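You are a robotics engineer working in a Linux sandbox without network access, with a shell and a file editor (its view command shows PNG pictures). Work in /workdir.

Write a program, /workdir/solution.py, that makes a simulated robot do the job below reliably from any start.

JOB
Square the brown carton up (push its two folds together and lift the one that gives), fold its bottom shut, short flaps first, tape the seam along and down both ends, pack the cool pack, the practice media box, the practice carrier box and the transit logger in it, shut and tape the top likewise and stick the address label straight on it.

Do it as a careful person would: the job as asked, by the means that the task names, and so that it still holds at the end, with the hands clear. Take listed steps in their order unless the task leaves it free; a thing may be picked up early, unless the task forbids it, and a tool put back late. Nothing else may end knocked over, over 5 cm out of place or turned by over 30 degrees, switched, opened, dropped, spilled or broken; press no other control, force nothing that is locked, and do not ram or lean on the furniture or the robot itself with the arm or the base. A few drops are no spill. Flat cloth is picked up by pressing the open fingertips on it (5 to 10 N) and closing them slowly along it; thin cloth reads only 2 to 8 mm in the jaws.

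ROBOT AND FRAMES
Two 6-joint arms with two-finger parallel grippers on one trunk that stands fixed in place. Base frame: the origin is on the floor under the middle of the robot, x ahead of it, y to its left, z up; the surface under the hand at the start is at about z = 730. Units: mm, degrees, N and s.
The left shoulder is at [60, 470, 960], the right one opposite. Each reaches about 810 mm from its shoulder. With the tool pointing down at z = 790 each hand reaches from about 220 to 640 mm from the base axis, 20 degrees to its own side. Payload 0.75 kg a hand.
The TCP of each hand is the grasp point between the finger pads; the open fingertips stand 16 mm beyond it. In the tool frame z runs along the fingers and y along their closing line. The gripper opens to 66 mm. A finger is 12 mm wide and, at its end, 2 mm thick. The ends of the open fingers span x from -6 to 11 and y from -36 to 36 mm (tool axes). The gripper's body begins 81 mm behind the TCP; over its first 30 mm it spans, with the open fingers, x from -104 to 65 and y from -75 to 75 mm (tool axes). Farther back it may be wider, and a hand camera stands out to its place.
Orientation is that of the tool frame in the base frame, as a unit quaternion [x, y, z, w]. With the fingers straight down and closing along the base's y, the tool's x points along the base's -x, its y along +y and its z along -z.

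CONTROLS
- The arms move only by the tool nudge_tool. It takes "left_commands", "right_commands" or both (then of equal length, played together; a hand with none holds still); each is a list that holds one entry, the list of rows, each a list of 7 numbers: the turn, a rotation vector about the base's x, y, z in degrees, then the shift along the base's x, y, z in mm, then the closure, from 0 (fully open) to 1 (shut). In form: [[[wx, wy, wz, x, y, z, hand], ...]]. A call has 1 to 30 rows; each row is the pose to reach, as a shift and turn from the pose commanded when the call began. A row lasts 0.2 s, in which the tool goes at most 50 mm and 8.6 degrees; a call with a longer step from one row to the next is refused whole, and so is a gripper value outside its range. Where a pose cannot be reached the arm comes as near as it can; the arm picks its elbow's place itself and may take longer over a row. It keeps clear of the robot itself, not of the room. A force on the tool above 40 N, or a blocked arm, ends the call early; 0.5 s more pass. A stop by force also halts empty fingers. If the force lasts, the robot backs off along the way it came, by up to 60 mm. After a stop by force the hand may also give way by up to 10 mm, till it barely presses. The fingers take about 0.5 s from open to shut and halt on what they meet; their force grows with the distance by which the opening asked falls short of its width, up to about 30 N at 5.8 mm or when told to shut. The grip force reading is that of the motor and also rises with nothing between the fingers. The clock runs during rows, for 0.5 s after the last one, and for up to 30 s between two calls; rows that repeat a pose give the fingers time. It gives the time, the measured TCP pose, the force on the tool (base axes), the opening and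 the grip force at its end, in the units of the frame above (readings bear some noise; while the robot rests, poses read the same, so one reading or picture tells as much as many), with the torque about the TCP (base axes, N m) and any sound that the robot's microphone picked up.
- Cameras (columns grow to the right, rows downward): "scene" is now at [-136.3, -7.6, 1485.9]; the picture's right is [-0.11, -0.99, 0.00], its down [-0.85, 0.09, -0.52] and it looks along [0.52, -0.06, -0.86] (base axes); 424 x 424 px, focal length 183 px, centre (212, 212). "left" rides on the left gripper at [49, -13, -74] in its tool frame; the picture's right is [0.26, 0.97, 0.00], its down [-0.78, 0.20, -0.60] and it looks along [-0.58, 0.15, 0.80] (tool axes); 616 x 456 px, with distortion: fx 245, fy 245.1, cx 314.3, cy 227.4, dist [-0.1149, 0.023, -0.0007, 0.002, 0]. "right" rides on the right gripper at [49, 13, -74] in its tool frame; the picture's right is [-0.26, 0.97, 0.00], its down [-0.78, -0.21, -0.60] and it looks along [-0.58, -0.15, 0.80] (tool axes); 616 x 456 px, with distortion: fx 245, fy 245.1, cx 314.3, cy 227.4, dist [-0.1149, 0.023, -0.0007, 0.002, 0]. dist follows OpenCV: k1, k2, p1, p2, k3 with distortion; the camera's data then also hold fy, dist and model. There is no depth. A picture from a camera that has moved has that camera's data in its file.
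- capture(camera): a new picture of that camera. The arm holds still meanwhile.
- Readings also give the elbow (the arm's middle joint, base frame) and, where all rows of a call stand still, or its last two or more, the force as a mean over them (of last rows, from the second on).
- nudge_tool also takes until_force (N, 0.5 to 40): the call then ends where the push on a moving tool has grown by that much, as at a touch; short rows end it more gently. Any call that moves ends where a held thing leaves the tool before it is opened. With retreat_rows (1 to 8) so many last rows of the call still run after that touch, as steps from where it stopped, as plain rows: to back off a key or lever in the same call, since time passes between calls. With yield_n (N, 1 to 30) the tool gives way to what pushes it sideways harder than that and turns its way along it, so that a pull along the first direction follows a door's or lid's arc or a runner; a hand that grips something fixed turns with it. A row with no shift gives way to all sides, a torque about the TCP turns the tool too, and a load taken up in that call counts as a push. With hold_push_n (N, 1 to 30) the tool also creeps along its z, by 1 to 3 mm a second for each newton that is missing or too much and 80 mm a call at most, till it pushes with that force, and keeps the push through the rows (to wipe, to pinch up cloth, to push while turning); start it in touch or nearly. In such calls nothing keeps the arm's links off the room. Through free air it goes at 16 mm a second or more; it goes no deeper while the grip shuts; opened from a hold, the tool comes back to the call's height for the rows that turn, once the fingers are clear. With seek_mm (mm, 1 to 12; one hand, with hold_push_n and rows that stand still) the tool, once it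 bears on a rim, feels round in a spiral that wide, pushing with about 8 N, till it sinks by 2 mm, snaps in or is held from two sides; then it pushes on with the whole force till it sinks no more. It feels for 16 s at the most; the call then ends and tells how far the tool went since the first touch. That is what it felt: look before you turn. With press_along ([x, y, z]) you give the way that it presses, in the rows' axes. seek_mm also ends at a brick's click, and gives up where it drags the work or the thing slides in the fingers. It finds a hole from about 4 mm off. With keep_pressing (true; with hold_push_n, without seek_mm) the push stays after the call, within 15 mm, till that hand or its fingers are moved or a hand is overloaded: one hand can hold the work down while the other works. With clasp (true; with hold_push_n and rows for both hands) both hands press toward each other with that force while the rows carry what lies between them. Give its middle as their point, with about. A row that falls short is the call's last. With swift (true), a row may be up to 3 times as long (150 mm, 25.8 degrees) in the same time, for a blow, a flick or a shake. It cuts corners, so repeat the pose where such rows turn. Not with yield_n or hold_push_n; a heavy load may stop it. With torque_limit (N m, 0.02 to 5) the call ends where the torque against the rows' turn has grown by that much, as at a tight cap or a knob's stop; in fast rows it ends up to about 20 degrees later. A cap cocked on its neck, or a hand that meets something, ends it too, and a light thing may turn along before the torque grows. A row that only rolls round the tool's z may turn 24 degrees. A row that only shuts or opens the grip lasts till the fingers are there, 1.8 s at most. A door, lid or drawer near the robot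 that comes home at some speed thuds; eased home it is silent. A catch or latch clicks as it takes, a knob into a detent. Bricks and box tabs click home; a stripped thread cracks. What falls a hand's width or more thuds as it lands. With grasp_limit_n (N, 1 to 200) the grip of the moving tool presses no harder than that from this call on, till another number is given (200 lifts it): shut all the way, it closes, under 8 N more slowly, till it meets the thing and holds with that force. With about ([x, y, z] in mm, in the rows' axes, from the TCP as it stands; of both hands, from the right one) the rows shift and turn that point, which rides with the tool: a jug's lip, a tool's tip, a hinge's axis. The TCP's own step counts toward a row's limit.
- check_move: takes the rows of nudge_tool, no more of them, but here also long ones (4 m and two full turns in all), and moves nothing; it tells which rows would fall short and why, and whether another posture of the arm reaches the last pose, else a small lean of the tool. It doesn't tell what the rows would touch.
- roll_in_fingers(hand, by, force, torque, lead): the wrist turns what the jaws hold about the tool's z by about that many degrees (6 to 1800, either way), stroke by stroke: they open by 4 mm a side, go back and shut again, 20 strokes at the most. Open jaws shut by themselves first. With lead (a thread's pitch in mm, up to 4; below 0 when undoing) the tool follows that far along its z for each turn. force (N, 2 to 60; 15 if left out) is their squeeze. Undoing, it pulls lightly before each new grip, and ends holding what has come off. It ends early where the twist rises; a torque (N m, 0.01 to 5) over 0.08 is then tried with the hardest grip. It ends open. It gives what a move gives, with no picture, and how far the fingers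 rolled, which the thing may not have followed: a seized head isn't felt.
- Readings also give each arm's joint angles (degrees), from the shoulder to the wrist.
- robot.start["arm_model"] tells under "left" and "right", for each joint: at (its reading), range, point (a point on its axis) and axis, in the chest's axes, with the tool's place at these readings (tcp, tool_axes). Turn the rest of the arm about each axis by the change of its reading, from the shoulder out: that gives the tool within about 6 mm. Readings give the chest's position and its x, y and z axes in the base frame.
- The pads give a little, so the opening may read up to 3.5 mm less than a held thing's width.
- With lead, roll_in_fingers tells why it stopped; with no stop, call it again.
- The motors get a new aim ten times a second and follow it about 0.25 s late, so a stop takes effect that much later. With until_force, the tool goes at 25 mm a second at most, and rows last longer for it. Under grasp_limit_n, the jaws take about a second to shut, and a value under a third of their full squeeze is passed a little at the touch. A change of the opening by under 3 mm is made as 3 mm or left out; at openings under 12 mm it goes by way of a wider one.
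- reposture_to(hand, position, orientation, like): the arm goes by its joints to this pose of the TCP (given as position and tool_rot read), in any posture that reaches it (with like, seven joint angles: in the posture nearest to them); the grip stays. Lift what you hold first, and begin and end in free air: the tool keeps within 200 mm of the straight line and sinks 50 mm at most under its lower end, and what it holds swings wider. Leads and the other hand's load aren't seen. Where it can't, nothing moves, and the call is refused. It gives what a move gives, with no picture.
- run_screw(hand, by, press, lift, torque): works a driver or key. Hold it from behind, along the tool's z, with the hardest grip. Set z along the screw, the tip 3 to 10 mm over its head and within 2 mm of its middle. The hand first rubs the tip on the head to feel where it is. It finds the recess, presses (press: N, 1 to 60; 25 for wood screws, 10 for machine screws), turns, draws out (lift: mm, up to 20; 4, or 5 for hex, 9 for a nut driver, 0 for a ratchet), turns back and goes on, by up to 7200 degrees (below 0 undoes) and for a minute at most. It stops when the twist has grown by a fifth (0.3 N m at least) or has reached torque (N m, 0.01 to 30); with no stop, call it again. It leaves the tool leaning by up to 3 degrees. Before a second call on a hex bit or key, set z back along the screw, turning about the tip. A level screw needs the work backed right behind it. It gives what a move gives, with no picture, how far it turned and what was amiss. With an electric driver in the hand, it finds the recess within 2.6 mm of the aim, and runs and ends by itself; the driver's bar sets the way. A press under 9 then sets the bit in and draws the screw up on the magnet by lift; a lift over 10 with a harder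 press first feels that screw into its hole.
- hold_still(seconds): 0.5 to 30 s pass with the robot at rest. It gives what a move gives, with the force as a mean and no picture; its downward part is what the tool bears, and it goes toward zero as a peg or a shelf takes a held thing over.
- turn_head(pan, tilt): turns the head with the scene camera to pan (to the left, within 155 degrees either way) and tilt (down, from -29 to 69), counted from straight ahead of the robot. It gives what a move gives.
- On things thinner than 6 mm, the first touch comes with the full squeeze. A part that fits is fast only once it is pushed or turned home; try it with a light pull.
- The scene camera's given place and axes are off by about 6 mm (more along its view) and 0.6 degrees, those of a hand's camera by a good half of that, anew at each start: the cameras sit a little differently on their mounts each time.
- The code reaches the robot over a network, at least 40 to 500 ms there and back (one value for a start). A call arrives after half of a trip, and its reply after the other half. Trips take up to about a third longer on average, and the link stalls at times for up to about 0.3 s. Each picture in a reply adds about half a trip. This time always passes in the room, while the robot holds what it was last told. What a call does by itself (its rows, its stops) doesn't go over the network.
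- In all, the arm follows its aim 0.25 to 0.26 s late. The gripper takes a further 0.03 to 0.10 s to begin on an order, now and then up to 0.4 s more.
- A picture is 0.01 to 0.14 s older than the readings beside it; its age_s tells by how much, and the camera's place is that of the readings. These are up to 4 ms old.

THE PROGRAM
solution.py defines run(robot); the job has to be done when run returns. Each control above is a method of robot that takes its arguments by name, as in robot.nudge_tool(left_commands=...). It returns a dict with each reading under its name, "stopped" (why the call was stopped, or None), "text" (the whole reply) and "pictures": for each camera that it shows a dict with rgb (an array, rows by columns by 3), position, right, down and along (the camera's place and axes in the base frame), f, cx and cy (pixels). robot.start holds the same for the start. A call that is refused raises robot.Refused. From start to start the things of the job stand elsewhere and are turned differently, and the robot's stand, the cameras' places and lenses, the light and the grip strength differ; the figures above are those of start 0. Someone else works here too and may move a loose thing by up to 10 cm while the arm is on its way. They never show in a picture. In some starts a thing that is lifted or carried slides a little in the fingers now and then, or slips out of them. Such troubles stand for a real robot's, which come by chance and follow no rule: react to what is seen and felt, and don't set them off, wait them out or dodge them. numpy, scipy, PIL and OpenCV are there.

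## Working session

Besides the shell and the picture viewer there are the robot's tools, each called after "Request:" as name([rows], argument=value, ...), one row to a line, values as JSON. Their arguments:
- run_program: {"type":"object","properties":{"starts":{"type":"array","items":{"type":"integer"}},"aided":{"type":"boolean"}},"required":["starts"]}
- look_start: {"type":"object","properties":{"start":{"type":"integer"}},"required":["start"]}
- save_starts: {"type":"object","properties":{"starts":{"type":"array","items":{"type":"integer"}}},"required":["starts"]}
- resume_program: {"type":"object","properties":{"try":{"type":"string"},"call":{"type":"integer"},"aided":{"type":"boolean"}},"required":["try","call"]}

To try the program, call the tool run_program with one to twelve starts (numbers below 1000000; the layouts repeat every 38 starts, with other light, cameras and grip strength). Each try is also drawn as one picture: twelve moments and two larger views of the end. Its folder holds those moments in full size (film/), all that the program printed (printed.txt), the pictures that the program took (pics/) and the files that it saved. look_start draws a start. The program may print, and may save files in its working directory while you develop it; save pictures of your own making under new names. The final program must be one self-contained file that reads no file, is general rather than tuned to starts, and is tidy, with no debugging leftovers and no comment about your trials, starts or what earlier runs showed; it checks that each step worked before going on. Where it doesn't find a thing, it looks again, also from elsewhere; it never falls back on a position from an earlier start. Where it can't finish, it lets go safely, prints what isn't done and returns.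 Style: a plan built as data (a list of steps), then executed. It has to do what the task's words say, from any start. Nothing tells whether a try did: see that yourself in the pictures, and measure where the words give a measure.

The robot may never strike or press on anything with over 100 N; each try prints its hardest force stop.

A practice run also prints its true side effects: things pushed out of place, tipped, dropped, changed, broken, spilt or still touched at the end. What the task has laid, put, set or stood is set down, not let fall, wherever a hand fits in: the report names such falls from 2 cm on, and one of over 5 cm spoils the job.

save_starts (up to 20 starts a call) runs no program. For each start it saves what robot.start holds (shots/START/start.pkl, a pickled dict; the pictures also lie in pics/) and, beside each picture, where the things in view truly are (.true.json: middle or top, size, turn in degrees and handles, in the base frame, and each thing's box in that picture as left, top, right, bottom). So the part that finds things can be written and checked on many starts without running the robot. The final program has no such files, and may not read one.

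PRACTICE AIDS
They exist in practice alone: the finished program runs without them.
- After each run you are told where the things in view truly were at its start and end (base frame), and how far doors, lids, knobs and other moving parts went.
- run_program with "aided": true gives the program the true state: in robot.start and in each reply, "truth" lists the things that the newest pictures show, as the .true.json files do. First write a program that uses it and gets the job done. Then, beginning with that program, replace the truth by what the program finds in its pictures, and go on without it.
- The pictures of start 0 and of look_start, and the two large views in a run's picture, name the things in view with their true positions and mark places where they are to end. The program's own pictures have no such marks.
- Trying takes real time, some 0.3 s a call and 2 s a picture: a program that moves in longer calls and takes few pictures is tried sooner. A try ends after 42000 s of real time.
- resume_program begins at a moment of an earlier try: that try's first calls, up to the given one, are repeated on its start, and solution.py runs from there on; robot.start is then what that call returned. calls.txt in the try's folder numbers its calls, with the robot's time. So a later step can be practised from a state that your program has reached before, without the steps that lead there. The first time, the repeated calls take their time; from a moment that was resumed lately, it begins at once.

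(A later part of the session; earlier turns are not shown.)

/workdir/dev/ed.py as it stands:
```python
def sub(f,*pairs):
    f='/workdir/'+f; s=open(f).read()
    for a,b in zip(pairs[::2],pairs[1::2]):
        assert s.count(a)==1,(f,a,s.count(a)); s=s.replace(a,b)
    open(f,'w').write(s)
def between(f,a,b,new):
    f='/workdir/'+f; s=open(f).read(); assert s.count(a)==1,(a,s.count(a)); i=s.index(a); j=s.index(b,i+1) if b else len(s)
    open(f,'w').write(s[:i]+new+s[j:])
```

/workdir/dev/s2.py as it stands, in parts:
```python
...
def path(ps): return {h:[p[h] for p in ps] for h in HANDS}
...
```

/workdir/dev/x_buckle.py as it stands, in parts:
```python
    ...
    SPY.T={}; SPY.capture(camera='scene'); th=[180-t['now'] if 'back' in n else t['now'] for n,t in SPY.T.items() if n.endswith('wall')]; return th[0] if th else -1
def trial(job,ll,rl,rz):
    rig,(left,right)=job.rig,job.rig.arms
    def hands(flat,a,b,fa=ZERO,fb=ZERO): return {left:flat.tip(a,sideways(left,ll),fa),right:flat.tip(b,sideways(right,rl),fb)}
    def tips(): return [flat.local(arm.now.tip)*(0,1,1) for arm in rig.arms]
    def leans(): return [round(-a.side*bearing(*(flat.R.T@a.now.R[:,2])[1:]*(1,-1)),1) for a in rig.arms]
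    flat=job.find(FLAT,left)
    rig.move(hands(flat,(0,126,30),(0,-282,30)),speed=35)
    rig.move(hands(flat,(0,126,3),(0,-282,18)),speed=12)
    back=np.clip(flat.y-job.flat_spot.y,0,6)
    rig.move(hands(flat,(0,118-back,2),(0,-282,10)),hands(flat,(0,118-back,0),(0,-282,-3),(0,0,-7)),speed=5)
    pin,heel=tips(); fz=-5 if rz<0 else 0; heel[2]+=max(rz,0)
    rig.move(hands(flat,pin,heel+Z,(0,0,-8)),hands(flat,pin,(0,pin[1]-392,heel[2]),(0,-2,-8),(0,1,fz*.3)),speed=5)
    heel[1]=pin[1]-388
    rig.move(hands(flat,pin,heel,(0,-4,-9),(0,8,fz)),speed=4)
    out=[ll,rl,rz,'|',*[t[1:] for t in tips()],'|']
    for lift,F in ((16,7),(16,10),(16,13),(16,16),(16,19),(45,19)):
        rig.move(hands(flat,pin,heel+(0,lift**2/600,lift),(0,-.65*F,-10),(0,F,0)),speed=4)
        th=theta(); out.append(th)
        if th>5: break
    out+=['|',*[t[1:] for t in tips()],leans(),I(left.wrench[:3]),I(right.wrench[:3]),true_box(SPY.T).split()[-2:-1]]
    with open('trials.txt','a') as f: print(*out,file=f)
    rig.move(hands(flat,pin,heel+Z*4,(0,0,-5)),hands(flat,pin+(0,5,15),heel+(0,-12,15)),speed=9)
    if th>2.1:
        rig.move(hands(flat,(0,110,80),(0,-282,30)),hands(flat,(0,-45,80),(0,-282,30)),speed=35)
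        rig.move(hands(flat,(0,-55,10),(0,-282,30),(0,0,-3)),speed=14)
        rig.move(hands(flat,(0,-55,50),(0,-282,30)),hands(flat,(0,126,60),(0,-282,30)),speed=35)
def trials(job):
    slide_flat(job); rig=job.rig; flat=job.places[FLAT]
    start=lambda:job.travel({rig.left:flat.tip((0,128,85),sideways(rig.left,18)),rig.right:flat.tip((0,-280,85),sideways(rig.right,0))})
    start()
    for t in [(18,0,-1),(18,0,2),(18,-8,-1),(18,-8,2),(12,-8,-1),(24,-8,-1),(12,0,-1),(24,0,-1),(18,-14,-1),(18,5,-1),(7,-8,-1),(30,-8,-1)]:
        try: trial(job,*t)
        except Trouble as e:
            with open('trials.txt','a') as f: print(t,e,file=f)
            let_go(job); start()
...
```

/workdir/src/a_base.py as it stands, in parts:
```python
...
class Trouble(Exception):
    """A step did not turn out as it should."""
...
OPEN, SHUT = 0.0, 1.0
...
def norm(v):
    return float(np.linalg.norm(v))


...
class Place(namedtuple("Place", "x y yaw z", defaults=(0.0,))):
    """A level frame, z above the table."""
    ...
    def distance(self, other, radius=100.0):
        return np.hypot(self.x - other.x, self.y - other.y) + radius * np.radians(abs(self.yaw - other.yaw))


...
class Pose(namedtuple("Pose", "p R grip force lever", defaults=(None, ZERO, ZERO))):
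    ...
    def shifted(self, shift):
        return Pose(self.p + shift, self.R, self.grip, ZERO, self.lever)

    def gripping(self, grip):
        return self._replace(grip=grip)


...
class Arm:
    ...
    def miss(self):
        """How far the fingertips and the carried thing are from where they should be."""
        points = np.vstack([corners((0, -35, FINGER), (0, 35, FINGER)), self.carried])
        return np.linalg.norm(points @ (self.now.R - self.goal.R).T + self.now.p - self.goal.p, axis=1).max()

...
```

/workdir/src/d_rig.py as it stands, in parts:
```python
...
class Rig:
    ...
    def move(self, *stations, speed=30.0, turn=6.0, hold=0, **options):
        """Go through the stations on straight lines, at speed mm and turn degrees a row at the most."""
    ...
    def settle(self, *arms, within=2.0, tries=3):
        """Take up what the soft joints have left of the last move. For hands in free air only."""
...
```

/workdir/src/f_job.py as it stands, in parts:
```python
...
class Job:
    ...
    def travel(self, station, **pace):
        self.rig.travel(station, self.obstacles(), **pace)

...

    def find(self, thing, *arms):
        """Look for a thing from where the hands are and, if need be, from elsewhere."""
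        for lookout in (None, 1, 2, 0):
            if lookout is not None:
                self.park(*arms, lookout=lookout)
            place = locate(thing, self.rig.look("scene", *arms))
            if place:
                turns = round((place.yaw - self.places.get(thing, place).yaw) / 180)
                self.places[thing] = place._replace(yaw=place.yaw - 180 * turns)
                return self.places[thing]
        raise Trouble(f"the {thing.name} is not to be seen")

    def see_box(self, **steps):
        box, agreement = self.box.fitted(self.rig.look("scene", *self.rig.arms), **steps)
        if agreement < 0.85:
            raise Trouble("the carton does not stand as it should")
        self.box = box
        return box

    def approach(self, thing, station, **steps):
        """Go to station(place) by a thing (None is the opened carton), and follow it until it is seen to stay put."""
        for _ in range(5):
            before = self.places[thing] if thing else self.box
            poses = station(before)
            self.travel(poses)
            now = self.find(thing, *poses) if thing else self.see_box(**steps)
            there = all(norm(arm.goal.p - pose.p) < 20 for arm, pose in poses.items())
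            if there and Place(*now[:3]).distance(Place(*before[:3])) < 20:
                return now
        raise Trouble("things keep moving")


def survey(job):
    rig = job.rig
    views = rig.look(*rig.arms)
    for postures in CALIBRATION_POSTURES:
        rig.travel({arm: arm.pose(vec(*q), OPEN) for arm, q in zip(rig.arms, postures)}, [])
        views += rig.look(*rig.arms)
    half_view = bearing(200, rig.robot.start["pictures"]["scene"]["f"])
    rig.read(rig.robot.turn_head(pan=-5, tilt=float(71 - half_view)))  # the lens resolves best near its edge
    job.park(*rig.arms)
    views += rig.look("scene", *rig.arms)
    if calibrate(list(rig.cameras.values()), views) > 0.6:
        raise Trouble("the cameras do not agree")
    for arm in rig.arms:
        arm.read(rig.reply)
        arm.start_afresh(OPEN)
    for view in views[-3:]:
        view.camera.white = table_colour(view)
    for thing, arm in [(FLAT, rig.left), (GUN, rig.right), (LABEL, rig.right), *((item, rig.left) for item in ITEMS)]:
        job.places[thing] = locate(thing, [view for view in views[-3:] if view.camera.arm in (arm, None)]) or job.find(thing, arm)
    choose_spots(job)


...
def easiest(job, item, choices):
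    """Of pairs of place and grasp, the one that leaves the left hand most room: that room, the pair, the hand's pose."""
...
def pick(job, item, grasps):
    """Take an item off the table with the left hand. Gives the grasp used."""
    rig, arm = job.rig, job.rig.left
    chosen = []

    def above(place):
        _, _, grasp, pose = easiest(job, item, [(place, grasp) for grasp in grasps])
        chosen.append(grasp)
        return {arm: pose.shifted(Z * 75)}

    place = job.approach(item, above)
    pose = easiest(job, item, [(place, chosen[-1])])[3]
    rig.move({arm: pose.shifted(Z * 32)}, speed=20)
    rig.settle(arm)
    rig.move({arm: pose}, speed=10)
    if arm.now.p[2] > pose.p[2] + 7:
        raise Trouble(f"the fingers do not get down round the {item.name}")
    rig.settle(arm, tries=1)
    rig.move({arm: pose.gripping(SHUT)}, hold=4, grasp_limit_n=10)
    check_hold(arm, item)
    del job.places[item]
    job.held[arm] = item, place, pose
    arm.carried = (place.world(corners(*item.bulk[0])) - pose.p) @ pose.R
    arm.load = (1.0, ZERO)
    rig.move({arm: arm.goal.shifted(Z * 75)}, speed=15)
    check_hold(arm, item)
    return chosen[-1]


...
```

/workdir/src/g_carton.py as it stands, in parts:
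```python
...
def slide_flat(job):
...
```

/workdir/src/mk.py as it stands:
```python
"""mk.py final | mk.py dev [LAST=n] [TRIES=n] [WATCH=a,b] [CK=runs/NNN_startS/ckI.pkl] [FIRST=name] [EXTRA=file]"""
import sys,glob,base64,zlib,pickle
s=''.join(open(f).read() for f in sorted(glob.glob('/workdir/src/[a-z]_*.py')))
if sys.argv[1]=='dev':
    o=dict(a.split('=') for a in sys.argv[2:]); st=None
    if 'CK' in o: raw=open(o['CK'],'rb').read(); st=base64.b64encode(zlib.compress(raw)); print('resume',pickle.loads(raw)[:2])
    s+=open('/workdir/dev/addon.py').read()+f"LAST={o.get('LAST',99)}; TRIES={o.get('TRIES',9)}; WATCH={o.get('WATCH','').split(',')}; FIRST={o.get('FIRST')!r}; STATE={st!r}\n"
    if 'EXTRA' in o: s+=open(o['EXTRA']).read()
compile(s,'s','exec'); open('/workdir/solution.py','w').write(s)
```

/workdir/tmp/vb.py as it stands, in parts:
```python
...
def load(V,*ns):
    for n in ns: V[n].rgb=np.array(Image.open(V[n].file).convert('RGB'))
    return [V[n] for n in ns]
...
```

Request:
run_program(starts=[3,7,14], aided=true)

```text
start 3: the program ran to its end; ended at 355 s after 290 calls; force stops 0; side effects: none; picture: runs/086_start3/film.png
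truly, at the start (base frame, mm): brown carton middle [420.0, -15.0, 732.0], turned -90.0 degrees; cool pack middle [367.0, 174.0, 742.0], turned 162.0 degrees; brown carton inside top [375.0, -15.0, 808.0], turned -90.0 degrees; practice media box middle [363.0, 392.0, 749.0], turned -106.0 degrees; practice carrier box middle [549.0, 256.0, 743.0], turned -108.0 degrees; transit logger middle [432.0, 276.0, 739.0], turned 107.0 degrees; address label middle [375.0, -535.0, 806.0], turned -90.0 degrees; brown carton back bottom flap middle [331.0, -165.0, 741.0], turned to 0.0 degrees (shut 90.0, open 0.0); brown carton back wall middle [420.0, -165.0, 741.0], turned to 178.0 degrees (shut 90.0, open 0.0); brown carton front bottom flap middle [331.0, -15.0, 732.0], turned to 0.0 degrees (shut 90.0, open 0.0); brown carton left bottom flap middle [335.0, 20.0, 738.0], turned to 0.0 degrees (shut 90.0, open 0.0); brown carton left wall middle [420.0, 20.0, 738.0], turned to 2.0 degrees (shut 90.0, open 0.0); brown carton back top flap middle [509.0, -165.0, 741.0], turned to 0.0 degrees (shut 90.0, open 0.0); brown carton front top flap middle [509.0, -15.0, 732.0], turned to 0.0 degrees (shut 90.0, open 0.0); brown carton left top flap middle [505.0, 20.0, 738.0], turned to 0.0 degrees (shut 90.0, open 0.0); blue tape gun middle [444.0, -391.0, 759.0], turned 10.0 degrees
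truly, at the end (base frame, mm): brown carton middle [416.0, -11.0, 732.0], turned -90.0 degrees; cool pack middle [504.0, 397.0, 742.0], turned -179.0 degrees; brown carton inside top [371.0, -12.0, 808.0], turned -90.0 degrees; practice media box middle [363.0, 392.0, 749.0], turned -106.0 degrees; practice carrier box middle [549.0, 256.0, 743.0], turned -108.0 degrees; transit logger middle [432.0, 276.0, 739.0], turned 107.0 degrees; address label middle [375.0, -535.0, 806.0], turned -90.0 degrees; blue tape gun middle [444.0, -392.0, 759.0], turned 10.0 degrees; brown carton left wall middle [415.0, 24.0, 738.0], turned to 2.0 degrees (shut 90.0, open 0.0); brown carton back wall middle [417.0, -161.0, 741.0], turned to 178.0 degrees (shut 90.0, open 0.0); brown carton left bottom flap middle [331.0, 23.0, 739.0], turned to -0.4 degrees (shut 90.0, open 0.0); brown carton left top flap middle [500.0, 25.0, 738.0], turned to -0.0 degrees (shut 90.0, open 0.0); brown carton back bottom flap middle [328.0, -162.0, 741.0], turned to -0.0 degrees (shut 90.0, open 0.0); brown carton back top flap middle [506.0, -160.0, 741.0], turned to 0.1 degrees (shut 90.0, open 0.0); brown carton front bottom flap middle [327.0, -12.0, 732.0], turned to 0.8 degrees (shut 90.0, open 0.0); label feeder middle [401.0, -535.0, 767.0], turned -90.0 degrees
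truly, parts that move: brown carton back bottom flap turns from 90 (shut) to 0 (open) degrees: 0 at the start, -0.1 to 0.1 on the way, -0 at the end; brown carton back wall turns from 90 (shut) to 0 (open) degrees: 178 at the start, 171.1 to 178 on the way, 178 at the end; brown carton front bottom flap turns from 90 (shut) to 0 (open) degrees: 0 at the start, 0 to 1.1 on the way, 0.8 at the end; brown carton left bottom flap turns from 90 (shut) to 0 (open) degrees: 0 at the start, -0.4 to 0.3 on the way, -0.4 at the end; brown carton left wall turns from 90 (shut) to 0 (open) degrees: 2 at the start, 2 to 8.9 on the way, 2 at the end; brown carton back top flap turns from 90 (shut) to 0 (open) degrees: 0 at the start, 0 to 0.1 on the way, 0.1 at the end; brown carton front top flap turns from 90 (shut) to 0 (open) degrees: 0 at the start, 0 to 0.3 on the way, 0.2 at the end; brown carton left top flap turns from 90 (shut) to 0 (open) degrees: 0 at the start, -0.1 to 0 on the way, -0 at the end

start 7: the program ran to its end; ended at 105 s after 52 calls; force stops 0; side effects: none; picture: runs/086_start7/film.png
truly, at the start (base frame, mm): brown carton middle [372.0, -43.0, 732.0], turned -71.0 degrees; cool pack middle [378.0, 202.0, 742.0], turned -176.0 degrees; brown carton inside top [330.0, -57.0, 808.0], turned -71.0 degrees; practice media box middle [381.0, 320.0, 749.0], turned 180.0 degrees; practice carrier box middle [560.0, 77.0, 743.0], turned 175.0 degrees; transit logger middle [506.0, 422.0, 739.0], turned -51.0 degrees; address label middle [382.0, -541.0, 806.0], turned -91.0 degrees; brown carton back bottom flap middle [335.0, -213.0, 741.0], turned to 0.0 degrees (shut 90.0, open 0.0); brown carton front bottom flap middle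 [288.0, -71.0, 732.0], turned to 0.0 degrees (shut 90.0, open 0.0); brown carton back wall middle [420.0, -185.0, 741.0], turned to 178.0 degrees (shut 90.0, open 0.0); brown carton left bottom flap middle [280.0, -36.0, 738.0], turned to 0.0 degrees (shut 90.0, open 0.0); brown carton left wall middle [361.0, -9.0, 738.0], turned to 2.0 degrees (shut 90.0, open 0.0); brown carton back top flap middle [504.0, -156.0, 741.0], turned to 0.0 degrees (shut 90.0, open 0.0); brown carton front top flap middle [456.0, -14.0, 732.0], turned to 0.0 degrees (shut 90.0, open 0.0); brown carton left top flap middle [441.0, 18.0, 738.0], turned to 0.0 degrees (shut 90.0, open 0.0); blue tape gun middle [460.0, -375.0, 759.0], turned 2.0 degrees
truly, at the end (base frame, mm): cool pack middle [378.0, 202.0, 742.0], turned -176.0 degrees; brown carton inside top [330.0, -57.0, 808.0], turned -71.0 degrees; practice media box middle [388.0, 382.0, 749.0], turned 136.0 degrees; practice carrier box middle [553.0, 147.0, 743.0], turned 174.0 degrees; transit logger middle [506.0, 422.0, 739.0], turned -51.0 degrees; address label middle [382.0, -541.0, 806.0], turned -91.0 degrees; label feeder middle [408.0, -542.0, 767.0], turned -91.0 degrees; blue tape gun middle [460.0, -375.0, 759.0], turned 2.0 degrees; brown carton right bottom flap middle [350.0, -245.0, 734.0], turned to -0.0 degrees (shut 90.0, open 0.0); brown carton back bottom flap middle [335.0, -213.0, 741.0], turned to 0.0 degrees (shut 90.0, open 0.0); brown carton right wall middle [431.0, -218.0, 734.0], turned to 2.0 degrees (shut 90.0, open 0.0); brown carton back wall middle [420.0, -185.0, 741.0], turned to 178.0 degrees (shut 90.0, open 0.0); brown carton right top flap middle [511.0, -191.0, 734.0], turned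 to -0.0 degrees (shut 90.0, open 0.0); brown carton back top flap middle [504.0, -156.0, 741.0], turned to 0.0 degrees (shut 90.0, open 0.0); brown carton left top flap middle [441.0, 18.0, 738.0], turned to 0.0 degrees (shut 90.0, open 0.0); brown carton left wall middle [361.0, -9.0, 738.0], turned to 2.0 degrees (shut 90.0, open 0.0)
truly, parts that move: brown carton back bottom flap turns from 90 (shut) to 0 (open) degrees: 0 at the start, 0 to 0 on the way, 0 at the end; brown carton front bottom flap turns from 90 (shut) to 0 (open) degrees: 0 at the start, 0 to 0 on the way, 0 at the end; brown carton back wall turns from 90 (shut) to 0 (open) degrees: 178 at the start, 178 to 178 on the way, 178 at the end; brown carton left bottom flap turns from 90 (shut) to 0 (open) degrees: 0 at the start, 0 to 0 on the way, 0 at the end; brown carton left wall turns from 90 (shut) to 0 (open) degrees: 2 at the start, 2 to 2 on the way, 2 at the end; brown carton back top flap turns from 90 (shut) to 0 (open) degrees: 0 at the start, 0 to 0 on the way, 0 at the end; brown carton front top flap turns from 90 (shut) to 0 (open) degrees: 0 at the start, 0 to 0 on the way, 0 at the end; brown carton left top flap turns from 90 (shut) to 0 (open) degrees: 0 at the start, 0 to 0 on the way, 0 at the end
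trials: the practice carrier box is not squarely in the fingers
GAVE UP at 1

start 14: the program ran to its end; ended at 87 s after 50 calls; force stops 0; side effects: none; picture: runs/086_start14/film.png
truly, at the start (base frame, mm): brown carton middle [463.0, -82.0, 732.0], turned -86.0 degrees; cool pack middle [310.0, 312.0, 742.0], turned -128.0 degrees; brown carton inside top [418.0, -85.0, 808.0], turned -86.0 degrees; practice media box middle [458.0, 332.0, 749.0], turned -142.0 degrees; practice carrier box middle [512.0, 125.0, 743.0], turned -79.0 degrees; transit logger middle [331.0, 84.0, 739.0], turned 100.0 degrees; address label middle [426.0, -641.0, 806.0], turned -54.0 degrees; brown carton front bottom flap middle [374.0, -88.0, 732.0], turned to 0.0 degrees (shut 90.0, open 0.0); brown carton left bottom flap middle [376.0, -52.0, 738.0], turned to 0.0 degrees (shut 90.0, open 0.0); brown carton back bottom flap middle [384.0, -237.0, 741.0], turned to 0.0 degrees (shut 90.0, open 0.0); brown carton left wall middle [461.0, -47.0, 738.0], turned to 2.0 degrees (shut 90.0, open 0.0); brown carton back wall middle [473.0, -231.0, 741.0], turned to 178.0 degrees (shut 90.0, open 0.0); brown carton left top flap middle [545.0, -41.0, 738.0], turned to 0.0 degrees (shut 90.0, open 0.0); brown carton front top flap middle [552.0, -76.0, 732.0], turned to 0.0 degrees (shut 90.0, open 0.0); brown carton back top flap middle [561.0, -226.0, 741.0], turned to 0.0 degrees (shut 90.0, open 0.0); blue tape gun middle [437.0, -417.0, 759.0], turned 10.0 degrees
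truly, at the end (base frame, mm): brown carton middle [463.0, -82.0, 732.0], turned -86.0 degrees; cool pack middle [310.0, 312.0, 742.0], turned -128.0 degrees; brown carton inside top [418.0, -85.0, 808.0], turned -86.0 degrees; practice media box middle [458.0, 332.0, 749.0], turned -142.0 degrees; practice carrier box middle [558.0, 259.0, 743.0], turned -45.0 degrees; transit logger middle [421.0, 106.0, 739.0], turned 102.0 degrees; address label middle [426.0, -641.0, 806.0], turned -54.0 degrees; blue tape gun middle [437.0, -417.0, 759.0], turned 10.0 degrees; label feeder middle [447.0, -626.0, 767.0], turned -54.0 degrees; brown carton right bottom flap middle [390.0, -272.0, 734.0], turned to -0.0 degrees (shut 90.0, open 0.0); brown carton back bottom flap middle [384.0, -237.0, 741.0], turned to 0.0 degrees (shut 90.0, open 0.0); brown carton back wall middle [473.0, -231.0, 741.0], turned to 178.0 degrees (shut 90.0, open 0.0); brown carton right top flap middle [560.0, -261.0, 734.0], turned to -0.0 degrees (shut 90.0, open 0.0); brown carton back top flap middle [561.0, -226.0, 741.0], turned to 0.0 degrees (shut 90.0, open 0.0)
truly, parts that move: brown carton front bottom flap turns from 90 (shut) to 0 (open) degrees: 0 at the start, 0 to 0 on the way, 0 at the end; brown carton left bottom flap turns from 90 (shut) to 0 (open) degrees: 0 at the start, 0 to 0 on the way, 0 at the end; brown carton back bottom flap turns from 90 (shut) to 0 (open) degrees: 0 at the start, 0 to 0 on the way, 0 at the end; brown carton left wall turns from 90 (shut) to 0 (open) degrees: 2 at the start, 2 to 2 on the way, 2 at the end; brown carton back wall turns from 90 (shut) to 0 (open) degrees: 178 at the start, 178 to 178 on the way, 178 at the end; brown carton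 left top flap turns from 90 (shut) to 0 (open) degrees: 0 at the start, 0 to 0 on the way, 0 at the end; brown carton front top flap turns from 90 (shut) to 0 (open) degrees: 0 at the start, 0 to 0 on the way, 0 at the end; brown carton back top flap turns from 90 (shut) to 0 (open) degrees: 0 at the start, 0 to 0 on the way, 0 at the end
trials: the transit logger is not squarely in the fingers
GAVE UP at 1
```

```bash
cd /workdir; for s in 3 7 14; do echo $s; cat runs/086_start$s/trials.txt | sed 's/  */ /g; s/\[ /[/g' ; done
```

```text
3
18 0 -1 | [119.7 0.6] [-270. 0.] | 2.0 7.1 | [119.8 0.3] [-268.7 17.1] [18.3, 0.6] [-6 12 16] [5 -11 -4] ['r-1']
18 0 2 | [120.3 0.7] [-268.8 1.8] | 2.0 2.0 2.0 2.0 8.7 | [120.4 0.6] [-266.6 19.8] [18.2, 1.0] [-5 19 10] [-2 -22 -4] ['r-0']
18 -8 -1 | [119.6 0.4] [-271.5 1.1] | 2.0 2.0 2.0 8.2 | [119.5 0.3] [-269.7 18.7] [18.2, -7.3] [-6 16 8] [2 -17 -5] ['r-0']
18 -8 2 | [120.5 0.5] [-270.3 3.5] | 2.0 2.0 2.0 2.0 7.7 | [120.3 0.2] [-268. 20.2] [18.2, -7.1] [-8 19 10] [2 -20 -4] ['r0']
12 -8 -1 | [118.4 0.1] [-273.3 1.3] | 2.0 2.0 2.0 2.0 2.0 2.0 | [124.1 -0.2] [-263.1 49.8] [12.2, -6.7] [-4 19 7] [2 -21 -2] ['r-7']
24 -8 -1 | [116.8 0.9] [-273.3 1.3] | 2.0 2.0 2.0 8.5 | [120.7 0.7] [-267. 19.6] [24.3, -7.0] [-2 14 6] [1 -20 -3] ['r0']
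12 0 -1 | [118.3 0.2] [-272.5 0.1] | 2.0 2.0 2.3 2.3 8.9 | [124.2 -0.3] [-264. 19.7] [12.4, 1.2] [1 16 7] [2 -19 -3] ['r0']
24 0 -1 | [114.8 2.5] [-274. -0.] | 2.0 2.0 2.0 2.1 2.1 2.1 | [119.6 2.7] [-263.9 49.7] [24.3, 1.3] [-3 18 12] [1 -19 -4] ['r-7']
18 -14 -1 | [114.4 0.5] [-278.1 2.2] | 2.0 2.0 7.9 | [114.3 0.5] [-276.4 18.5] [18.3, -13.2] [-6 14 15] [2 -14 -5] ['r-0']
18 5 -1 | [120.4 0.6] [-270.9 0.2] | 2.0 2.0 2.0 7.9 | [121.1 0.4] [-266. 16.4] [18.2, 5.7] [-1 13 12] [0 -16 -4] ['r0']
7 -8 -1 | [120.3 -0.2] [-272.6 1.2] | 2.0 2.0 2.0 2.0 2.0 2.0 | [124.6 -0.3] [-263. 49.2] [7.5, -6.6] [-1 18 4] [1 -19 -3] ['r-7']
30 -8 -1 | [115.9 1.1] [-275.1 1.3] | 2.0 2.0 2.1 8.7 | [121.6 0.6] [-267.3 19.9] [30.0, -6.8] [-1 16 6] [1 -18 -4] ['r0']
7
14cat: runs/086_start7/trials.txt: No such file or directory
cat: runs/086_start14/trials.txt: No such file or directory
```

```bash
cd /workdir && python3 - <<'E'
import json,glob
T={}
for f in sorted(glob.glob('/workdir/shots/[358]/pics/*.true.json')):
    for t in json.load(open(f))['things']: T.setdefault(t['name'],t)
for n,t in T.items():
    if 'carton' in n and 'top' not in n: print({k:v for k,v in t.items() if k not in('box','handles','shut','open','now')})
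E
for s in 7 14; do grep -B7 -A1 '!!' runs/086_start$s/log.txt | cut -c1-90; done
```

```text
{'name': 'brown carton', 'centre': [420.0, -15.0, 732.0], 'size': [220.0, 101.0, 4.0], 'yaw': -90.0, 'tilt': 0, 'foot_top_z': [730.0, 733.0]}
{'name': 'brown carton inside', 'top': [375.0, -15.0, 808.0], 'size': [208.0, 138.0], 'yaw': -90.0}
{'name': 'brown carton back bottom flap', 'centre': [331.0, -165.0, 741.0], 'moves': 'turns', 'axis': [0.0, -1.0, 0.0], 'pivot': [369.0, -165.0, 741.0], 'shut_open': [90.0, 0.0]}
{'name': 'brown carton back wall', 'centre': [420.0, -165.0, 741.0], 'moves': 'turns', 'axis': [-1.0, 0.0, 0.0], 'pivot': [420.0, -275.0, 739.0], 'shut_open': [90.0, 0.0]}
{'name': 'brown carton front bottom flap', 'centre': [331.0, -15.0, 732.0], 'moves': 'turns', 'axis': [0.0, 1.0, 0.0], 'pivot': [369.0, -15.0, 732.0], 'shut_open': [90.0, 0.0]}
{'name': 'brown carton left bottom flap', 'centre': [335.0, 20.0, 738.0], 'moves': 'turns', 'axis': [0.0, -1.0, 0.03], 'pivot': [373.0, 20.0, 738.0], 'shut_open': [90.0, 0.0]}
{'name': 'brown carton left wall', 'centre': [420.0, 20.0, 738.0], 'moves': 'turns', 'axis': [-1.0, 0.0, 0.0], 'pivot': [420.0, -55.0, 739.0], 'shut_open': [90.0, 0.0]}
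41 85 t pick:950 l[568 84 90]e[-2 1 3]g54 r[352 -474 246]e[0 0 0]  
  find practice carrier box [559 75 -5] T[563 77 175 13 0]
44 88 m pick:952 l[567 71 47]e[0 -3 3]g54 r[352 -474 246]e[0 0 0]  
45 89 s pick:953 l[567 74 44]e[0 0 0]g54 r[352 -474 246]e[0 0 0]  
46 90 m pick:954 l[569 75 14]e[2 1 2]g54 r[352 -474 246]e[0 0 0]  
47 91 s pick:957 l[566 75 12]e[0 1 0]g54 r[352 -474 246]e[0 0 0]  
48 96 m pick:958 l[566 75 11]e[0 1 -1]g0 r[352 -474 246]e[0 0 0]  
!! the practice carrier box is not squarely in the fingers
49 97 m let_go:1498 l[564 75 10]e[-2 0 -1]g12 r[352 -474 246]e[0 0 0]  
41 70 t pick:950 l[336 79 80]e[-1 0 -1]g54 r[357 -478 254]e[0 0 0]  
  find transit logger [336 81 -79] T[336 80 100 9 0]
44 72 m pick:952 l[336 81 38]e[0 0 0]g54 r[357 -478 254]e[0 0 0]  
44 72 s pick:953 l[336 81 38]e[0 0 0]g54 r[357 -478 254]e[0 0 0]  
45 74 m pick:954 l[335 81 7]e[-1 0 1]g54 r[357 -478 254]e[0 0 0]  
45 74 s pick:957 l[335 81 7]e[-1 0 1]g54 r[357 -478 254]e[0 0 0]  
46 79 m pick:958 l[335 81 6]e[-1 1 0]g0 r[357 -478 254]e[0 0 0]  
!! the transit logger is not squarely in the fingers
47 80 m let_go:1498 l[334 81 6]e[-1 -1 0]g12 r[357 -478 253]e[0 0 -1]  
```

```bash
cd /workdir && cat > tmp/p.py <<'E'
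import sys; sys.path.insert(0,'dev')
from ed import *
between('src/f_job.py','    def approach(','def survey(','''    def approach(self, thing, *stations, within=2.0, **steps):
        """Go up to a thing (None is the opened carton) by way of stations, each a function of the thing's place.

        The thing is looked at from each station. If it has been moved, the hands go back and begin anew.
        """
        for _ in range(5):
            trail = []
            for station in stations:
                before = self.places[thing] if thing else self.box
                poses = station(before)
                if trail:
                    self.rig.move(poses, speed=20 if len(trail) == 1 else 10)
                else:
                    self.travel(poses)
                now = self.find(thing, *poses, retreat=trail[::-1]) if thing else self.see_box(**steps)
                there = all(norm(arm.goal.p - pose.p) < 20 for arm, pose in poses.items())
                if not there or Place(*now[:3]).distance(Place(*before[:3])) > (12 if trail else 25):
                    break
                if trail:
                    if any(arm.miss() > 12 for arm in poses):
                        raise Trouble("something is in the hands' way")
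                    self.rig.settle(*poses, within=within, tries=2)
                trail.append(poses)
            else:
                return now
            if there:
                self.rig.move(*trail[::-1], speed=20)
        raise Trouble("things keep moving")


''')
sub('src/f_job.py','def find(self, thing, *arms):','def find(self, thing, *arms, retreat=()):','''            if lookout is not None:
''','''            if lookout == 1:
                self.rig.move(*retreat, speed=20)
            if lookout is not None:
''')
between('src/f_job.py','    place = job.approach(item, above)','    rig.move({arm: pose.gripping(SHUT)}, hold=4','''    def lower(by):
        return lambda place: {arm: easiest(job, item, [(place, chosen[-1])])[3].shifted(Z * by)}

    place = job.approach(item, above, lower(32), lower(0))
    pose = arm.goal
''')
sub('dev/x_buckle.py','def trial(job,ll,rl,rz):','def trial(job,ll,rl,rz,lz=12,h=18):',
'((16,7),(16,10),(16,13),(16,16),(16,19),(45,19))','((h,7),(h,10),(h,13),(h,16),(h,19),(h,22))','(0,-.65*F,-10)','(0,-.7*F,-lz)',
'    slide_flat(job); rig','    job.flat_spot=job.flat_spot._replace(y=job.flat_spot.y+15); slide_flat(job); rig',
"[(18,0,-1),(18,0,2),(18,-8,-1),(18,-8,2),(12,-8,-1),(24,-8,-1),(12,0,-1),(24,0,-1),(18,-14,-1),(18,5,-1),(7,-8,-1),(30,-8,-1)]",
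"[(22,0,-1),(22,0,-1),(22,0,-1,18),(26,13,5),(26,13,7),(26,13,3),(28,6,7,12,55),(22,-14,-1),(22,0,2)]")
E
python3 tmp/p.py; python3 src/mk.py dev LAST=1 TRIES=1 EXTRA=dev/x_buckle.py
```

```text
(no output)
```

Request:
run_program(starts=[3,7,14], aided=true)

```text
start 3: the program ran to its end; ended at 278 s after 218 calls; force stops 0; side effects: none; picture: runs/087_start3/film.png
truly, at the start (base frame, mm): brown carton middle [420.0, -15.0, 732.0], turned -90.0 degrees; cool pack middle [367.0, 174.0, 742.0], turned 162.0 degrees; brown carton inside top [375.0, -15.0, 808.0], turned -90.0 degrees; practice media box middle [363.0, 392.0, 749.0], turned -106.0 degrees; practice carrier box middle [549.0, 256.0, 743.0], turned -108.0 degrees; transit logger middle [432.0, 276.0, 739.0], turned 107.0 degrees; address label middle [375.0, -535.0, 806.0], turned -90.0 degrees; brown carton back bottom flap middle [331.0, -165.0, 741.0], turned to 0.0 degrees (shut 90.0, open 0.0); brown carton back wall middle [420.0, -165.0, 741.0], turned to 178.0 degrees (shut 90.0, open 0.0); brown carton front bottom flap middle [331.0, -15.0, 732.0], turned to 0.0 degrees (shut 90.0, open 0.0); brown carton left bottom flap middle [335.0, 20.0, 738.0], turned to 0.0 degrees (shut 90.0, open 0.0); brown carton left wall middle [420.0, 20.0, 738.0], turned to 2.0 degrees (shut 90.0, open 0.0); brown carton back top flap middle [509.0, -165.0, 741.0], turned to 0.0 degrees (shut 90.0, open 0.0); brown carton front top flap middle [509.0, -15.0, 732.0], turned to 0.0 degrees (shut 90.0, open 0.0); brown carton left top flap middle [505.0, 20.0, 738.0], turned to 0.0 degrees (shut 90.0, open 0.0); blue tape gun middle [444.0, -391.0, 759.0], turned 10.0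 degrees
truly, at the end (base frame, mm): brown carton middle [411.0, -51.0, 732.0], turned -89.0 degrees; cool pack middle [504.0, 399.0, 742.0], turned -178.0 degrees; brown carton inside top [366.0, -51.0, 808.0], turned -89.0 degrees; practice media box middle [363.0, 392.0, 749.0], turned -106.0 degrees; practice carrier box middle [549.0, 256.0, 743.0], turned -108.0 degrees; transit logger middle [432.0, 276.0, 739.0], turned 107.0 degrees; address label middle [375.0, -535.0, 806.0], turned -90.0 degrees; blue tape gun middle [447.0, -418.0, 759.0], turned 4.0 degrees; brown carton left wall middle [410.0, -16.0, 738.0], turned to 2.0 degrees (shut 90.0, open 0.0); brown carton back wall middle [413.0, -201.0, 741.0], turned to 178.0 degrees (shut 90.0, open 0.0); brown carton left top flap middle [495.0, -15.0, 738.0], turned to 0.0 degrees (shut 90.0, open 0.0); brown carton left bottom flap middle [326.0, -17.0, 738.0], turned to -0.1 degrees (shut 90.0, open 0.0); brown carton back bottom flap middle [324.0, -202.0, 741.0], turned to 0.1 degrees (shut 90.0, open 0.0); brown carton back top flap middle [501.0, -200.0, 741.0], turned to 0.0 degrees (shut 90.0, open 0.0); brown carton front top flap middle [500.0, -50.0, 732.0], turned to 0.3 degrees (shut 90.0, open 0.0); brown carton front bottom flap middle [322.0, -52.0, 732.0], turned to 0.5 degrees (shut 90.0, open 0.0)
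truly, parts that move: brown carton back bottom flap turns from 90 (shut) to 0 (open) degrees: 0 at the start, 0 to 0.1 on the way, 0.1 at the end; brown carton back wall turns from 90 (shut) to 0 (open) degrees: 178 at the start, 170 to 178 on the way, 178 at the end; brown carton front bottom flap turns from 90 (shut) to 0 (open) degrees: 0 at the start, 0 to 0.6 on the way, 0.5 at the end; brown carton left bottom flap turns from 90 (shut) to 0 (open) degrees: 0 at the start, -0.1 to 0.4 on the way, -0.1 at the end; brown carton left wall turns from 90 (shut) to 0 (open) degrees: 2 at the start, 2 to 10 on the way, 2 at the end; brown carton back top flap turns from 90 (shut) to 0 (open) degrees: 0 at the start, 0 to 0 on the way, 0 at the end; brown carton front top flap turns from 90 (shut) to 0 (open) degrees: 0 at the start, 0 to 0.4 on the way, 0.3 at the end; brown carton left top flap turns from 90 (shut) to 0 (open) degrees: 0 at the start, 0 to 0 on the way, 0 at the end

start 7: the program ran to its end; ended at 395 s after 268 calls; force stops 0; side effects: none; picture: runs/087_start7/film.png
truly, at the start (base frame, mm): brown carton middle [372.0, -43.0, 732.0], turned -71.0 degrees; cool pack middle [378.0, 202.0, 742.0], turned -176.0 degrees; brown carton inside top [330.0, -57.0, 808.0], turned -71.0 degrees; practice media box middle [381.0, 320.0, 749.0], turned 180.0 degrees; practice carrier box middle [560.0, 77.0, 743.0], turned 175.0 degrees; transit logger middle [506.0, 422.0, 739.0], turned -51.0 degrees; address label middle [382.0, -541.0, 806.0], turned -91.0 degrees; brown carton back bottom flap middle [335.0, -213.0, 741.0], turned to 0.0 degrees (shut 90.0, open 0.0); brown carton front bottom flap middle [288.0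, -71.0, 732.0], turned to 0.0 degrees (shut 90.0, open 0.0); brown carton back wall middle [420.0, -185.0, 741.0], turned to 178.0 degrees (shut 90.0, open 0.0); brown carton left bottom flap middle [280.0, -36.0, 738.0], turned to 0.0 degrees (shut 90.0, open 0.0); brown carton left wall middle [361.0, -9.0, 738.0], turned to 2.0 degrees (shut 90.0, open 0.0); brown carton back top flap middle [504.0, -156.0, 741.0], turned to 0.0 degrees (shut 90.0, open 0.0); brown carton front top flap middle [456.0, -14.0, 732.0], turned to 0.0 degrees (shut 90.0, open 0.0); brown carton left top flap middle [441.0, 18.0, 738.0], turned to 0.0 degrees (shut 90.0, open 0.0); blue tape gun middle [460.0, -375.0, 759.0], turned 2.0 degrees
truly, at the end (base frame, mm): brown carton middle [412.0, -45.0, 732.0], turned -92.0 degrees; cool pack middle [448.0, 262.0, 742.0], turned -45.0 degrees; brown carton inside top [367.0, -44.0, 808.0], turned -92.0 degrees; practice media box middle [391.0, 394.0, 749.0], turned 134.0 degrees; practice carrier box middle [571.0, 339.0, 743.0], turned -135.0 degrees; transit logger middle [506.0, 422.0, 739.0], turned -51.0 degrees; address label middle [382.0, -541.0, 806.0], turned -91.0 degrees; blue tape gun middle [467.0, -383.0, 759.0], turned -4.0 degrees; brown carton left wall middle [413.0, -10.0, 745.0], turned to 7.1 degrees (shut 90.0, open 0.0); brown carton right bottom flap middle [320.0, -227.0, 741.0], turned to 0.2 degrees (shut 90.0, open 0.0); brown carton back wall middle [406.0, -194.0, 754.0], turned to 172.9 degrees (shut 90.0, open 0.0); brown carton left bottom flap middle [328.0, -6.0, 745.0], turned to -0.0 degrees (shut 90.0, open 0.0); brown carton left top flap middle [498.0, -13.0, 745.0], turned to -0.0 degrees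 (shut 90.0, open 0.0); brown carton back bottom flap middle [317.0, -191.0, 754.0], turned to 0.0 degrees (shut 90.0, open 0.0); brown carton back top flap middle [495.0, -197.0, 754.0], turned to 0.1 degrees (shut 90.0, open 0.0); brown carton front bottom flap middle [323.0, -42.0, 732.0], turned to 0.4 degrees (shut 90.0, open 0.0)
truly, parts that move: brown carton back bottom flap turns from 90 (shut) to 0 (open) degrees: 0 at the start, 0 to 0 on the way, 0 at the end; brown carton front bottom flap turns from 90 (shut) to 0 (open) degrees: 0 at the start, 0 to 0.6 on the way, 0.4 at the end; brown carton back wall turns from 90 (shut) to 0 (open) degrees: 178 at the start, 154.4 to 178 on the way, 172.9 at the end; brown carton left bottom flap turns from 90 (shut) to 0 (open) degrees: 0 at the start, 0 to 0 on the way, -0 at the end; brown carton left wall turns from 90 (shut) to 0 (open) degrees: 2 at the start, 2 to 25.6 on the way, 7.1 at the end; brown carton back top flap turns from 90 (shut) to 0 (open) degrees: 0 at the start, 0 to 0.1 on the way, 0.1 at the end; brown carton front top flap turns from 90 (shut) to 0 (open) degrees: 0 at the start, 0 to 0.4 on the way, 0.4 at the end; brown carton left top flap turns from 90 (shut) to 0 (open) degrees: 0 at the start, 0 to 0 on the way, -0 at the end

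start 14: the program ran to its end; ended at 357 s after 254 calls; force stops 0; side effects: none; picture: runs/087_start14/film.png
truly, at the start (base frame, mm): brown carton middle [463.0, -82.0, 732.0], turned -86.0 degrees; cool pack middle [310.0, 312.0, 742.0], turned -128.0 degrees; brown carton inside top [418.0, -85.0, 808.0], turned -86.0 degrees; practice media box middle [458.0, 332.0, 749.0], turned -142.0 degrees; practice carrier box middle [512.0, 125.0, 743.0], turned -79.0 degrees; transit logger middle [331.0, 84.0, 739.0], turned 100.0 degrees; address label middle [426.0, -641.0, 806.0], turned -54.0 degrees; brown carton front bottom flap middle [374.0, -88.0, 732.0], turned to 0.0 degrees (shut 90.0, open 0.0); brown carton left bottom flap middle [376.0, -52.0, 738.0], turned to 0.0 degrees (shut 90.0, open 0.0); brown carton back bottom flap middle [384.0, -237.0, 741.0], turned to 0.0 degrees (shut 90.0, open 0.0); brown carton left wall middle [461.0, -47.0, 738.0], turned to 2.0 degrees (shut 90.0, open 0.0); brown carton back wall middle [473.0, -231.0, 741.0], turned to 178.0 degrees (shut 90.0, open 0.0); brown carton left top flap middle [545.0, -41.0, 738.0], turned to 0.0 degrees (shut 90.0, open 0.0); brown carton front top flap middle [552.0, -76.0, 732.0], turned to 0.0 degrees (shut 90.0, open 0.0); brown carton back top flap middle [561.0, -226.0, 741.0], turned to 0.0 degrees (shut 90.0, open 0.0); blue tape gun middle [437.0, -417.0, 759.0], turned 10.0 degrees
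truly, at the end (base frame, mm): brown carton middle [405.0, -60.0, 732.0], turned -101.0 degrees; cool pack middle [310.0, 312.0, 742.0], turned -128.0 degrees; brown carton inside top [361.0, -52.0, 808.0], turned -101.0 degrees; practice media box middle [484.0, 339.0, 749.0], turned 1.0 degrees; practice carrier box middle [561.0, 253.0, 743.0], turned 0.0 degrees; transit logger middle [444.0, 250.0, 739.0], turned 136.0 degrees; address label middle [426.0, -641.0, 806.0], turned -54.0 degrees; brown carton left wall middle [412.0, -26.0, 738.0], turned to 2.0 degrees (shut 90.0, open 0.0); blue tape gun middle [437.0, -417.0, 759.0], turned 10.0 degrees; brown carton left bottom flap middle [328.0, -9.0, 738.0], turned to 0.0 degrees (shut 90.0, open 0.0); brown carton back wall middle [377.0, -207.0, 741.0], turned to 178.0 degrees (shut 90.0, open 0.0); brown carton left top flap middle [495.0, -42.0, 738.0], turned to -0.0 degrees (shut 90.0, open 0.0); brown carton back bottom flap middle [289.0, -190.0, 741.0], turned to 0.5 degrees (shut 90.0, open 0.0); brown carton front bottom flap middle [318.0, -43.0, 732.0], turned to 0.4 degrees (shut 90.0, open 0.0); brown carton back top flap middle [464.0, -224.0, 741.0], turned to 0.1 degrees (shut 90.0, open 0.0); brown carton front top flap middle [492.0, -77.0, 732.0], turned to 0.4 degrees (shut 90.0, open 0.0)
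truly, parts that move: brown carton front bottom flap turns from 90 (shut) to 0 (open) degrees: 0 at the start, 0 to 0.6 on the way, 0.4 at the end; brown carton left bottom flap turns from 90 (shut) to 0 (open) degrees: 0 at the start, 0 to 0.4 on the way, 0 at the end; brown carton back bottom flap turns from 90 (shut) to 0 (open) degrees: 0 at the start, 0 to 0.5 on the way, 0.5 at the end; brown carton left wall turns from 90 (shut) to 0 (open) degrees: 2 at the start, 2 to 10 on the way, 2 at the end; brown carton back wall turns from 90 (shut) to 0 (open) degrees: 178 at the start, 170 to 178 on the way, 178 at the end; brown carton left top flap turns from 90 (shut) to 0 (open) degrees: 0 at the start, 0 to 0 on the way, -0 at the end; brown carton front top flap turns from 90 (shut) to 0 (open) degrees: 0 at the start, 0 to 0.5 on the way, 0.4 at the end; brown carton back top flap turns from 90 (shut) to 0 (open) degrees: 0 at the start, 0 to 0.1 on the way, 0.1 at the end
```

```bash
cd /workdir; for s in 3 7 14; do echo $s; cat runs/087_start$s/trials.txt | sed 's/  */ /g; s/\[ /[/g' | cut -d'|' -f1,3,4 ; done; grep -h "find [^f]" runs/087_start{7,14}/log.txt | cut -c12-
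```

```text
3
22 0 -1 | 2.0 7.5 | [120.5 1. ] [-267.5 19.6] [22.3, 0.7] [-7 14 22] [3 -12 -4] ['r-1']
22 0 -1 | 2.0 8.7 | [117. 1.5] [-270.6 17.7] [22.5, 0.5] [-4 11 20] [2 -11 -5] ['r0']
22 0 -1 | 2.0 6.1 | [120.7 1.3] [-267.5 19. ] [22.3, 0.6] [-5 14 28] [4 -12 -4] ['r-1']
26 13 5 | 2.2 3.5 10.0 | [123.9 1.4] [-260.5 26.3] [26.3, 14.0] [-4 17 16] [0 -12 -4] ['r0']
26 13 7 | 2.0 2.0 2.0 2.0 2.0 2.0 | [95.1 2.4] [-214.2 36.4] [26.8, 15.9] [-3 3 2] [1 0 -3] ['r-0']
26 13 3 | 2.5 6.8 | [122.7 1.3] [-263. 23.2] [26.4, 13.7] [-2 11 19] [2 -10 -4] ['r-0']
28 6 7 | 2.0 2.0 2.0 2.0 2.0 2.0 | [92. 2.6] [-210.2 72.6] [28.9, 9.4] [-2 2 3] [1 0 -4] ['r-0']
22 -14 -1 | 2.0 2.0 2.0 2.0 8.8 | [120.2 0.8] [-269.5 21.2] [22.5, -13.1] [-3 16 12] [3 -21 -3] ['r-0']
22 0 2 | 2.0 2.0 2.0 8.8 | [121.1 1.3] [-265.4 21.9] [22.2, 0.9] [-7 19 12] [1 -16 -3] ['r-0']
7
22 0 -1 | 2.0 2.0 9.3 | [118. 0.4] [-268.5 19.8] [22.2, 0.8] [-6 14 18] [1 -14 -5] ['r0']
22 0 -1 | 2.0 2.0 9.6 | [120.2 0.5] [-265.6 20.1] [22.5, 0.9] [1 12 16] [5 -12 -3] ['r0']
22 0 -1 | 2.0 3.4 9.5 | [119.5 0.5] [-266.8 20.8] [22.6, 1.1] [-3 13 22] [2 -13 -4] ['r0']
26 13 5 | 2.0 7.1 | [120.2 1. ] [-264.3 24.5] [26.5, 13.6] [-2 11 20] [0 -9 -4] ['r-1']
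26 13 7 | 2.0 2.0 2.0 2.0 2.0 2.0 | [91.9 1.6] [-219.1 35.5] [27.0, 15.7] [-4 4 1] [1 1 -4] ['r-0']
26 13 3 | 2.0 2.0 2.0 2.0 2.0 2.0 | [90. 2.] [-222.6 33.5] [27.0, 15.5] [-3 3 1] [2 1 -4] ['r-0']
28 6 7 | 2.0 2.0 25.6 | [119.6 0.8] [-253.5 65.9] [28.5, 7.2] [-2 10 10] [0 -8 -4] ['r1']
22 -14 -1 | 9.0 | [119.2 0.5] [-271.1 19.1] [22.4, -13.7] [-4 11 26] [-1 -10 -5] ['r0']
22 0 2 | 11.6 | [119.8 0.4] [-266.5 20.1] [22.4, 0.8] [-5 12 28] [-1 -7 -5] ['r0']
14
22 0 -1 | 2.0 5.7 | [123.4 3.8] [-263.6 20.6] [22.3, -0.0] [-1 8 18] [3 -13 -5] ['r-1']
22 0 -1 | 2.0 8.3 | [124.7 3.7] [-262.1 20.1] [22.2, 0.3] [-4 9 17] [3 -11 -4] ['r-0']
22 0 -1 | 2.0 2.0 8.9 | [123.7 3.8] [-263. 21.2] [22.2, 0.4] [0 11 21] [1 -13 -5] ['r0']
26 13 5 | 2.0 4.8 10.0 | [124.1 3.7] [-259.3 29.6] [26.2, 13.5] [-4 13 14] [-1 -13 -5] ['r0']
26 13 7 | 2.0 2.0 2.0 2.0 2.0 2.0 | [93. 4.5] [-220.5 39.5] [26.8, 15.4] [-1 2 2] [4 2 -3] ['r-0']
26 13 3 | 2.0 3.1 8.9 | [126. 3.7] [-258.1 26.6] [26.3, 13.6] [1 11 14] [0 -10 -5] ['r0']
28 6 7 | 2.0 2.0 2.0 2.0 2.0 2.0 | [87.7 5.3] [-214.9 76.6] [29.0, 9.6] [0 0 1] [1 1 -4] ['r-0']
22 -14 -1 | 2.0 2.0 2.0 8.9 | [125.3 3.4] [-264. 23.3] [22.4, -13.5] [-4 19 12] [-2 -20 -4] ['r0']
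22 0 2 | 2.0 2.0 9.2 | [125.2 3.8] [-261.5 23. ] [22.4, 0.4] [0 12 16] [-4 -16 -6] ['r0']
ate and find the things call 0 clock 0 09:24:27
tice carrier box [563 84 -5] T[560 77 175 13 0]
tice media box [383 318 179] T[383 320 180 19 0]
tice media box [382 318 179] T[383 320 180 19 0]
tice media box [383 318 179] T[383 320 180 19 0]
tice media box [384 318 179] T[383 320 180 19 0]
tice media box [379 318 180] T[383 320 180 19 0]
tice media box [385 319 179] T[383 320 180 19 0]
tice carrier box [558 76 -5] T[562 77 175 13 0]
tice carrier box [562 75 -5] T[562 77 175 13 0]
tice carrier box [563 75 -5] T[562 77 175 13 0]
 pack [382 200 184] T[380 202 -176 12 0]
 pack [382 200 184] T[380 202 -176 12 0]
 pack [381 201 183] T[380 202 -176 12 0]
ate and find the things call 0 clock 0 09:24:24
tice media box [464 327 218] T[465 328 -142 19 0]
tice media box [464 326 218] T[465 328 -142 19 0]
tice media box [464 326 218] T[465 328 -142 19 0]
tice carrier box [518 119 280] T[517 120 -79 13 0]
tice carrier box [518 119 281] T[517 120 -79 13 0]
tice carrier box [518 119 281] T[517 120 -79 13 0]
sit logger [336 81 -79] T[336 81 100 9 0]
sit logger [336 81 -80] T[336 81 100 9 0]
sit logger [336 80 -81] T[336 81 100 9 0]
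```

```bash
cd /workdir && grep -A19 "== 1" runs/087_start7/log.txt | cut -c1-70; grep -h "trial:" runs/087_start14/log.txt | sed -n 3p | cut -c1-120
```

```text
== 1 trials call 28 clock 47 09:25:56
29 52 t pick:972 l[381 318 90]e[0 0 -1] r[352 -475 247]e[0 0 0]  
  find practice media box [383 318 179] T[383 320 180 19 0]
32 54 m pick:972 l[383 317 46]e[-1 0 -2] r[352 -475 247]e[0 0 0]  
  find practice media box [382 318 179] T[383 320 180 19 0]
36 58 s pick:972 l[385 318 48]e[1 0 0] r[352 -475 247]e[0 0 0]  
37 59 m pick:972 l[382 315 18]e[0 -3 2] r[352 -475 247]e[0 0 0]  
40 62 m pick:972 l[380 317 93]e[-1 -1 2] r[352 -475 247]e[0 0 0]  
41 66 t pick:972 l[414 259 274]e[-1 3 0] r[352 -475 247]e[0 0 0]  
  find practice media box [383 318 179] T[383 320 180 19 0]
44 71 t pick:972 l[385 316 90]e[1 -2 -1] r[352 -475 247]e[0 0 0]  
  find practice media box [384 318 179] T[383 320 180 19 0]
47 74 m pick:972 l[385 316 48]e[1 -2 0] r[352 -475 247]e[0 0 0]  
  find practice media box [379 318 180] T[383 320 180 19 0]
49 74 s pick:972 l[385 316 48]e[1 -2 0] r[352 -475 247]e[0 0 0]  
50 77 m pick:972 l[380 318 15]e[1 -1 -1] r[352 -475 247]e[0 0 0]  
  find practice media box [385 319 179] T[383 320 180 19 0]
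52 77 s pick:972 l[380 318 15]e[1 -1 -1] r[352 -475 247]e[0 0 0]  
53 81 m pick:974 l[379 318 13]e[0 0 -3]g53 r[352 -475 247]e[0 0 0]  
54 83 m pick:980 l[378 316 92]e[-1 -2 1]g53 r[352 -475 247]e[0 0 0]  
101 155 m trial:1662 l[394 101 4]e[4 9 4]F[-7 12 27] r[390 -308 2]e[0 -2 5]F[-11 -6 24]  
```

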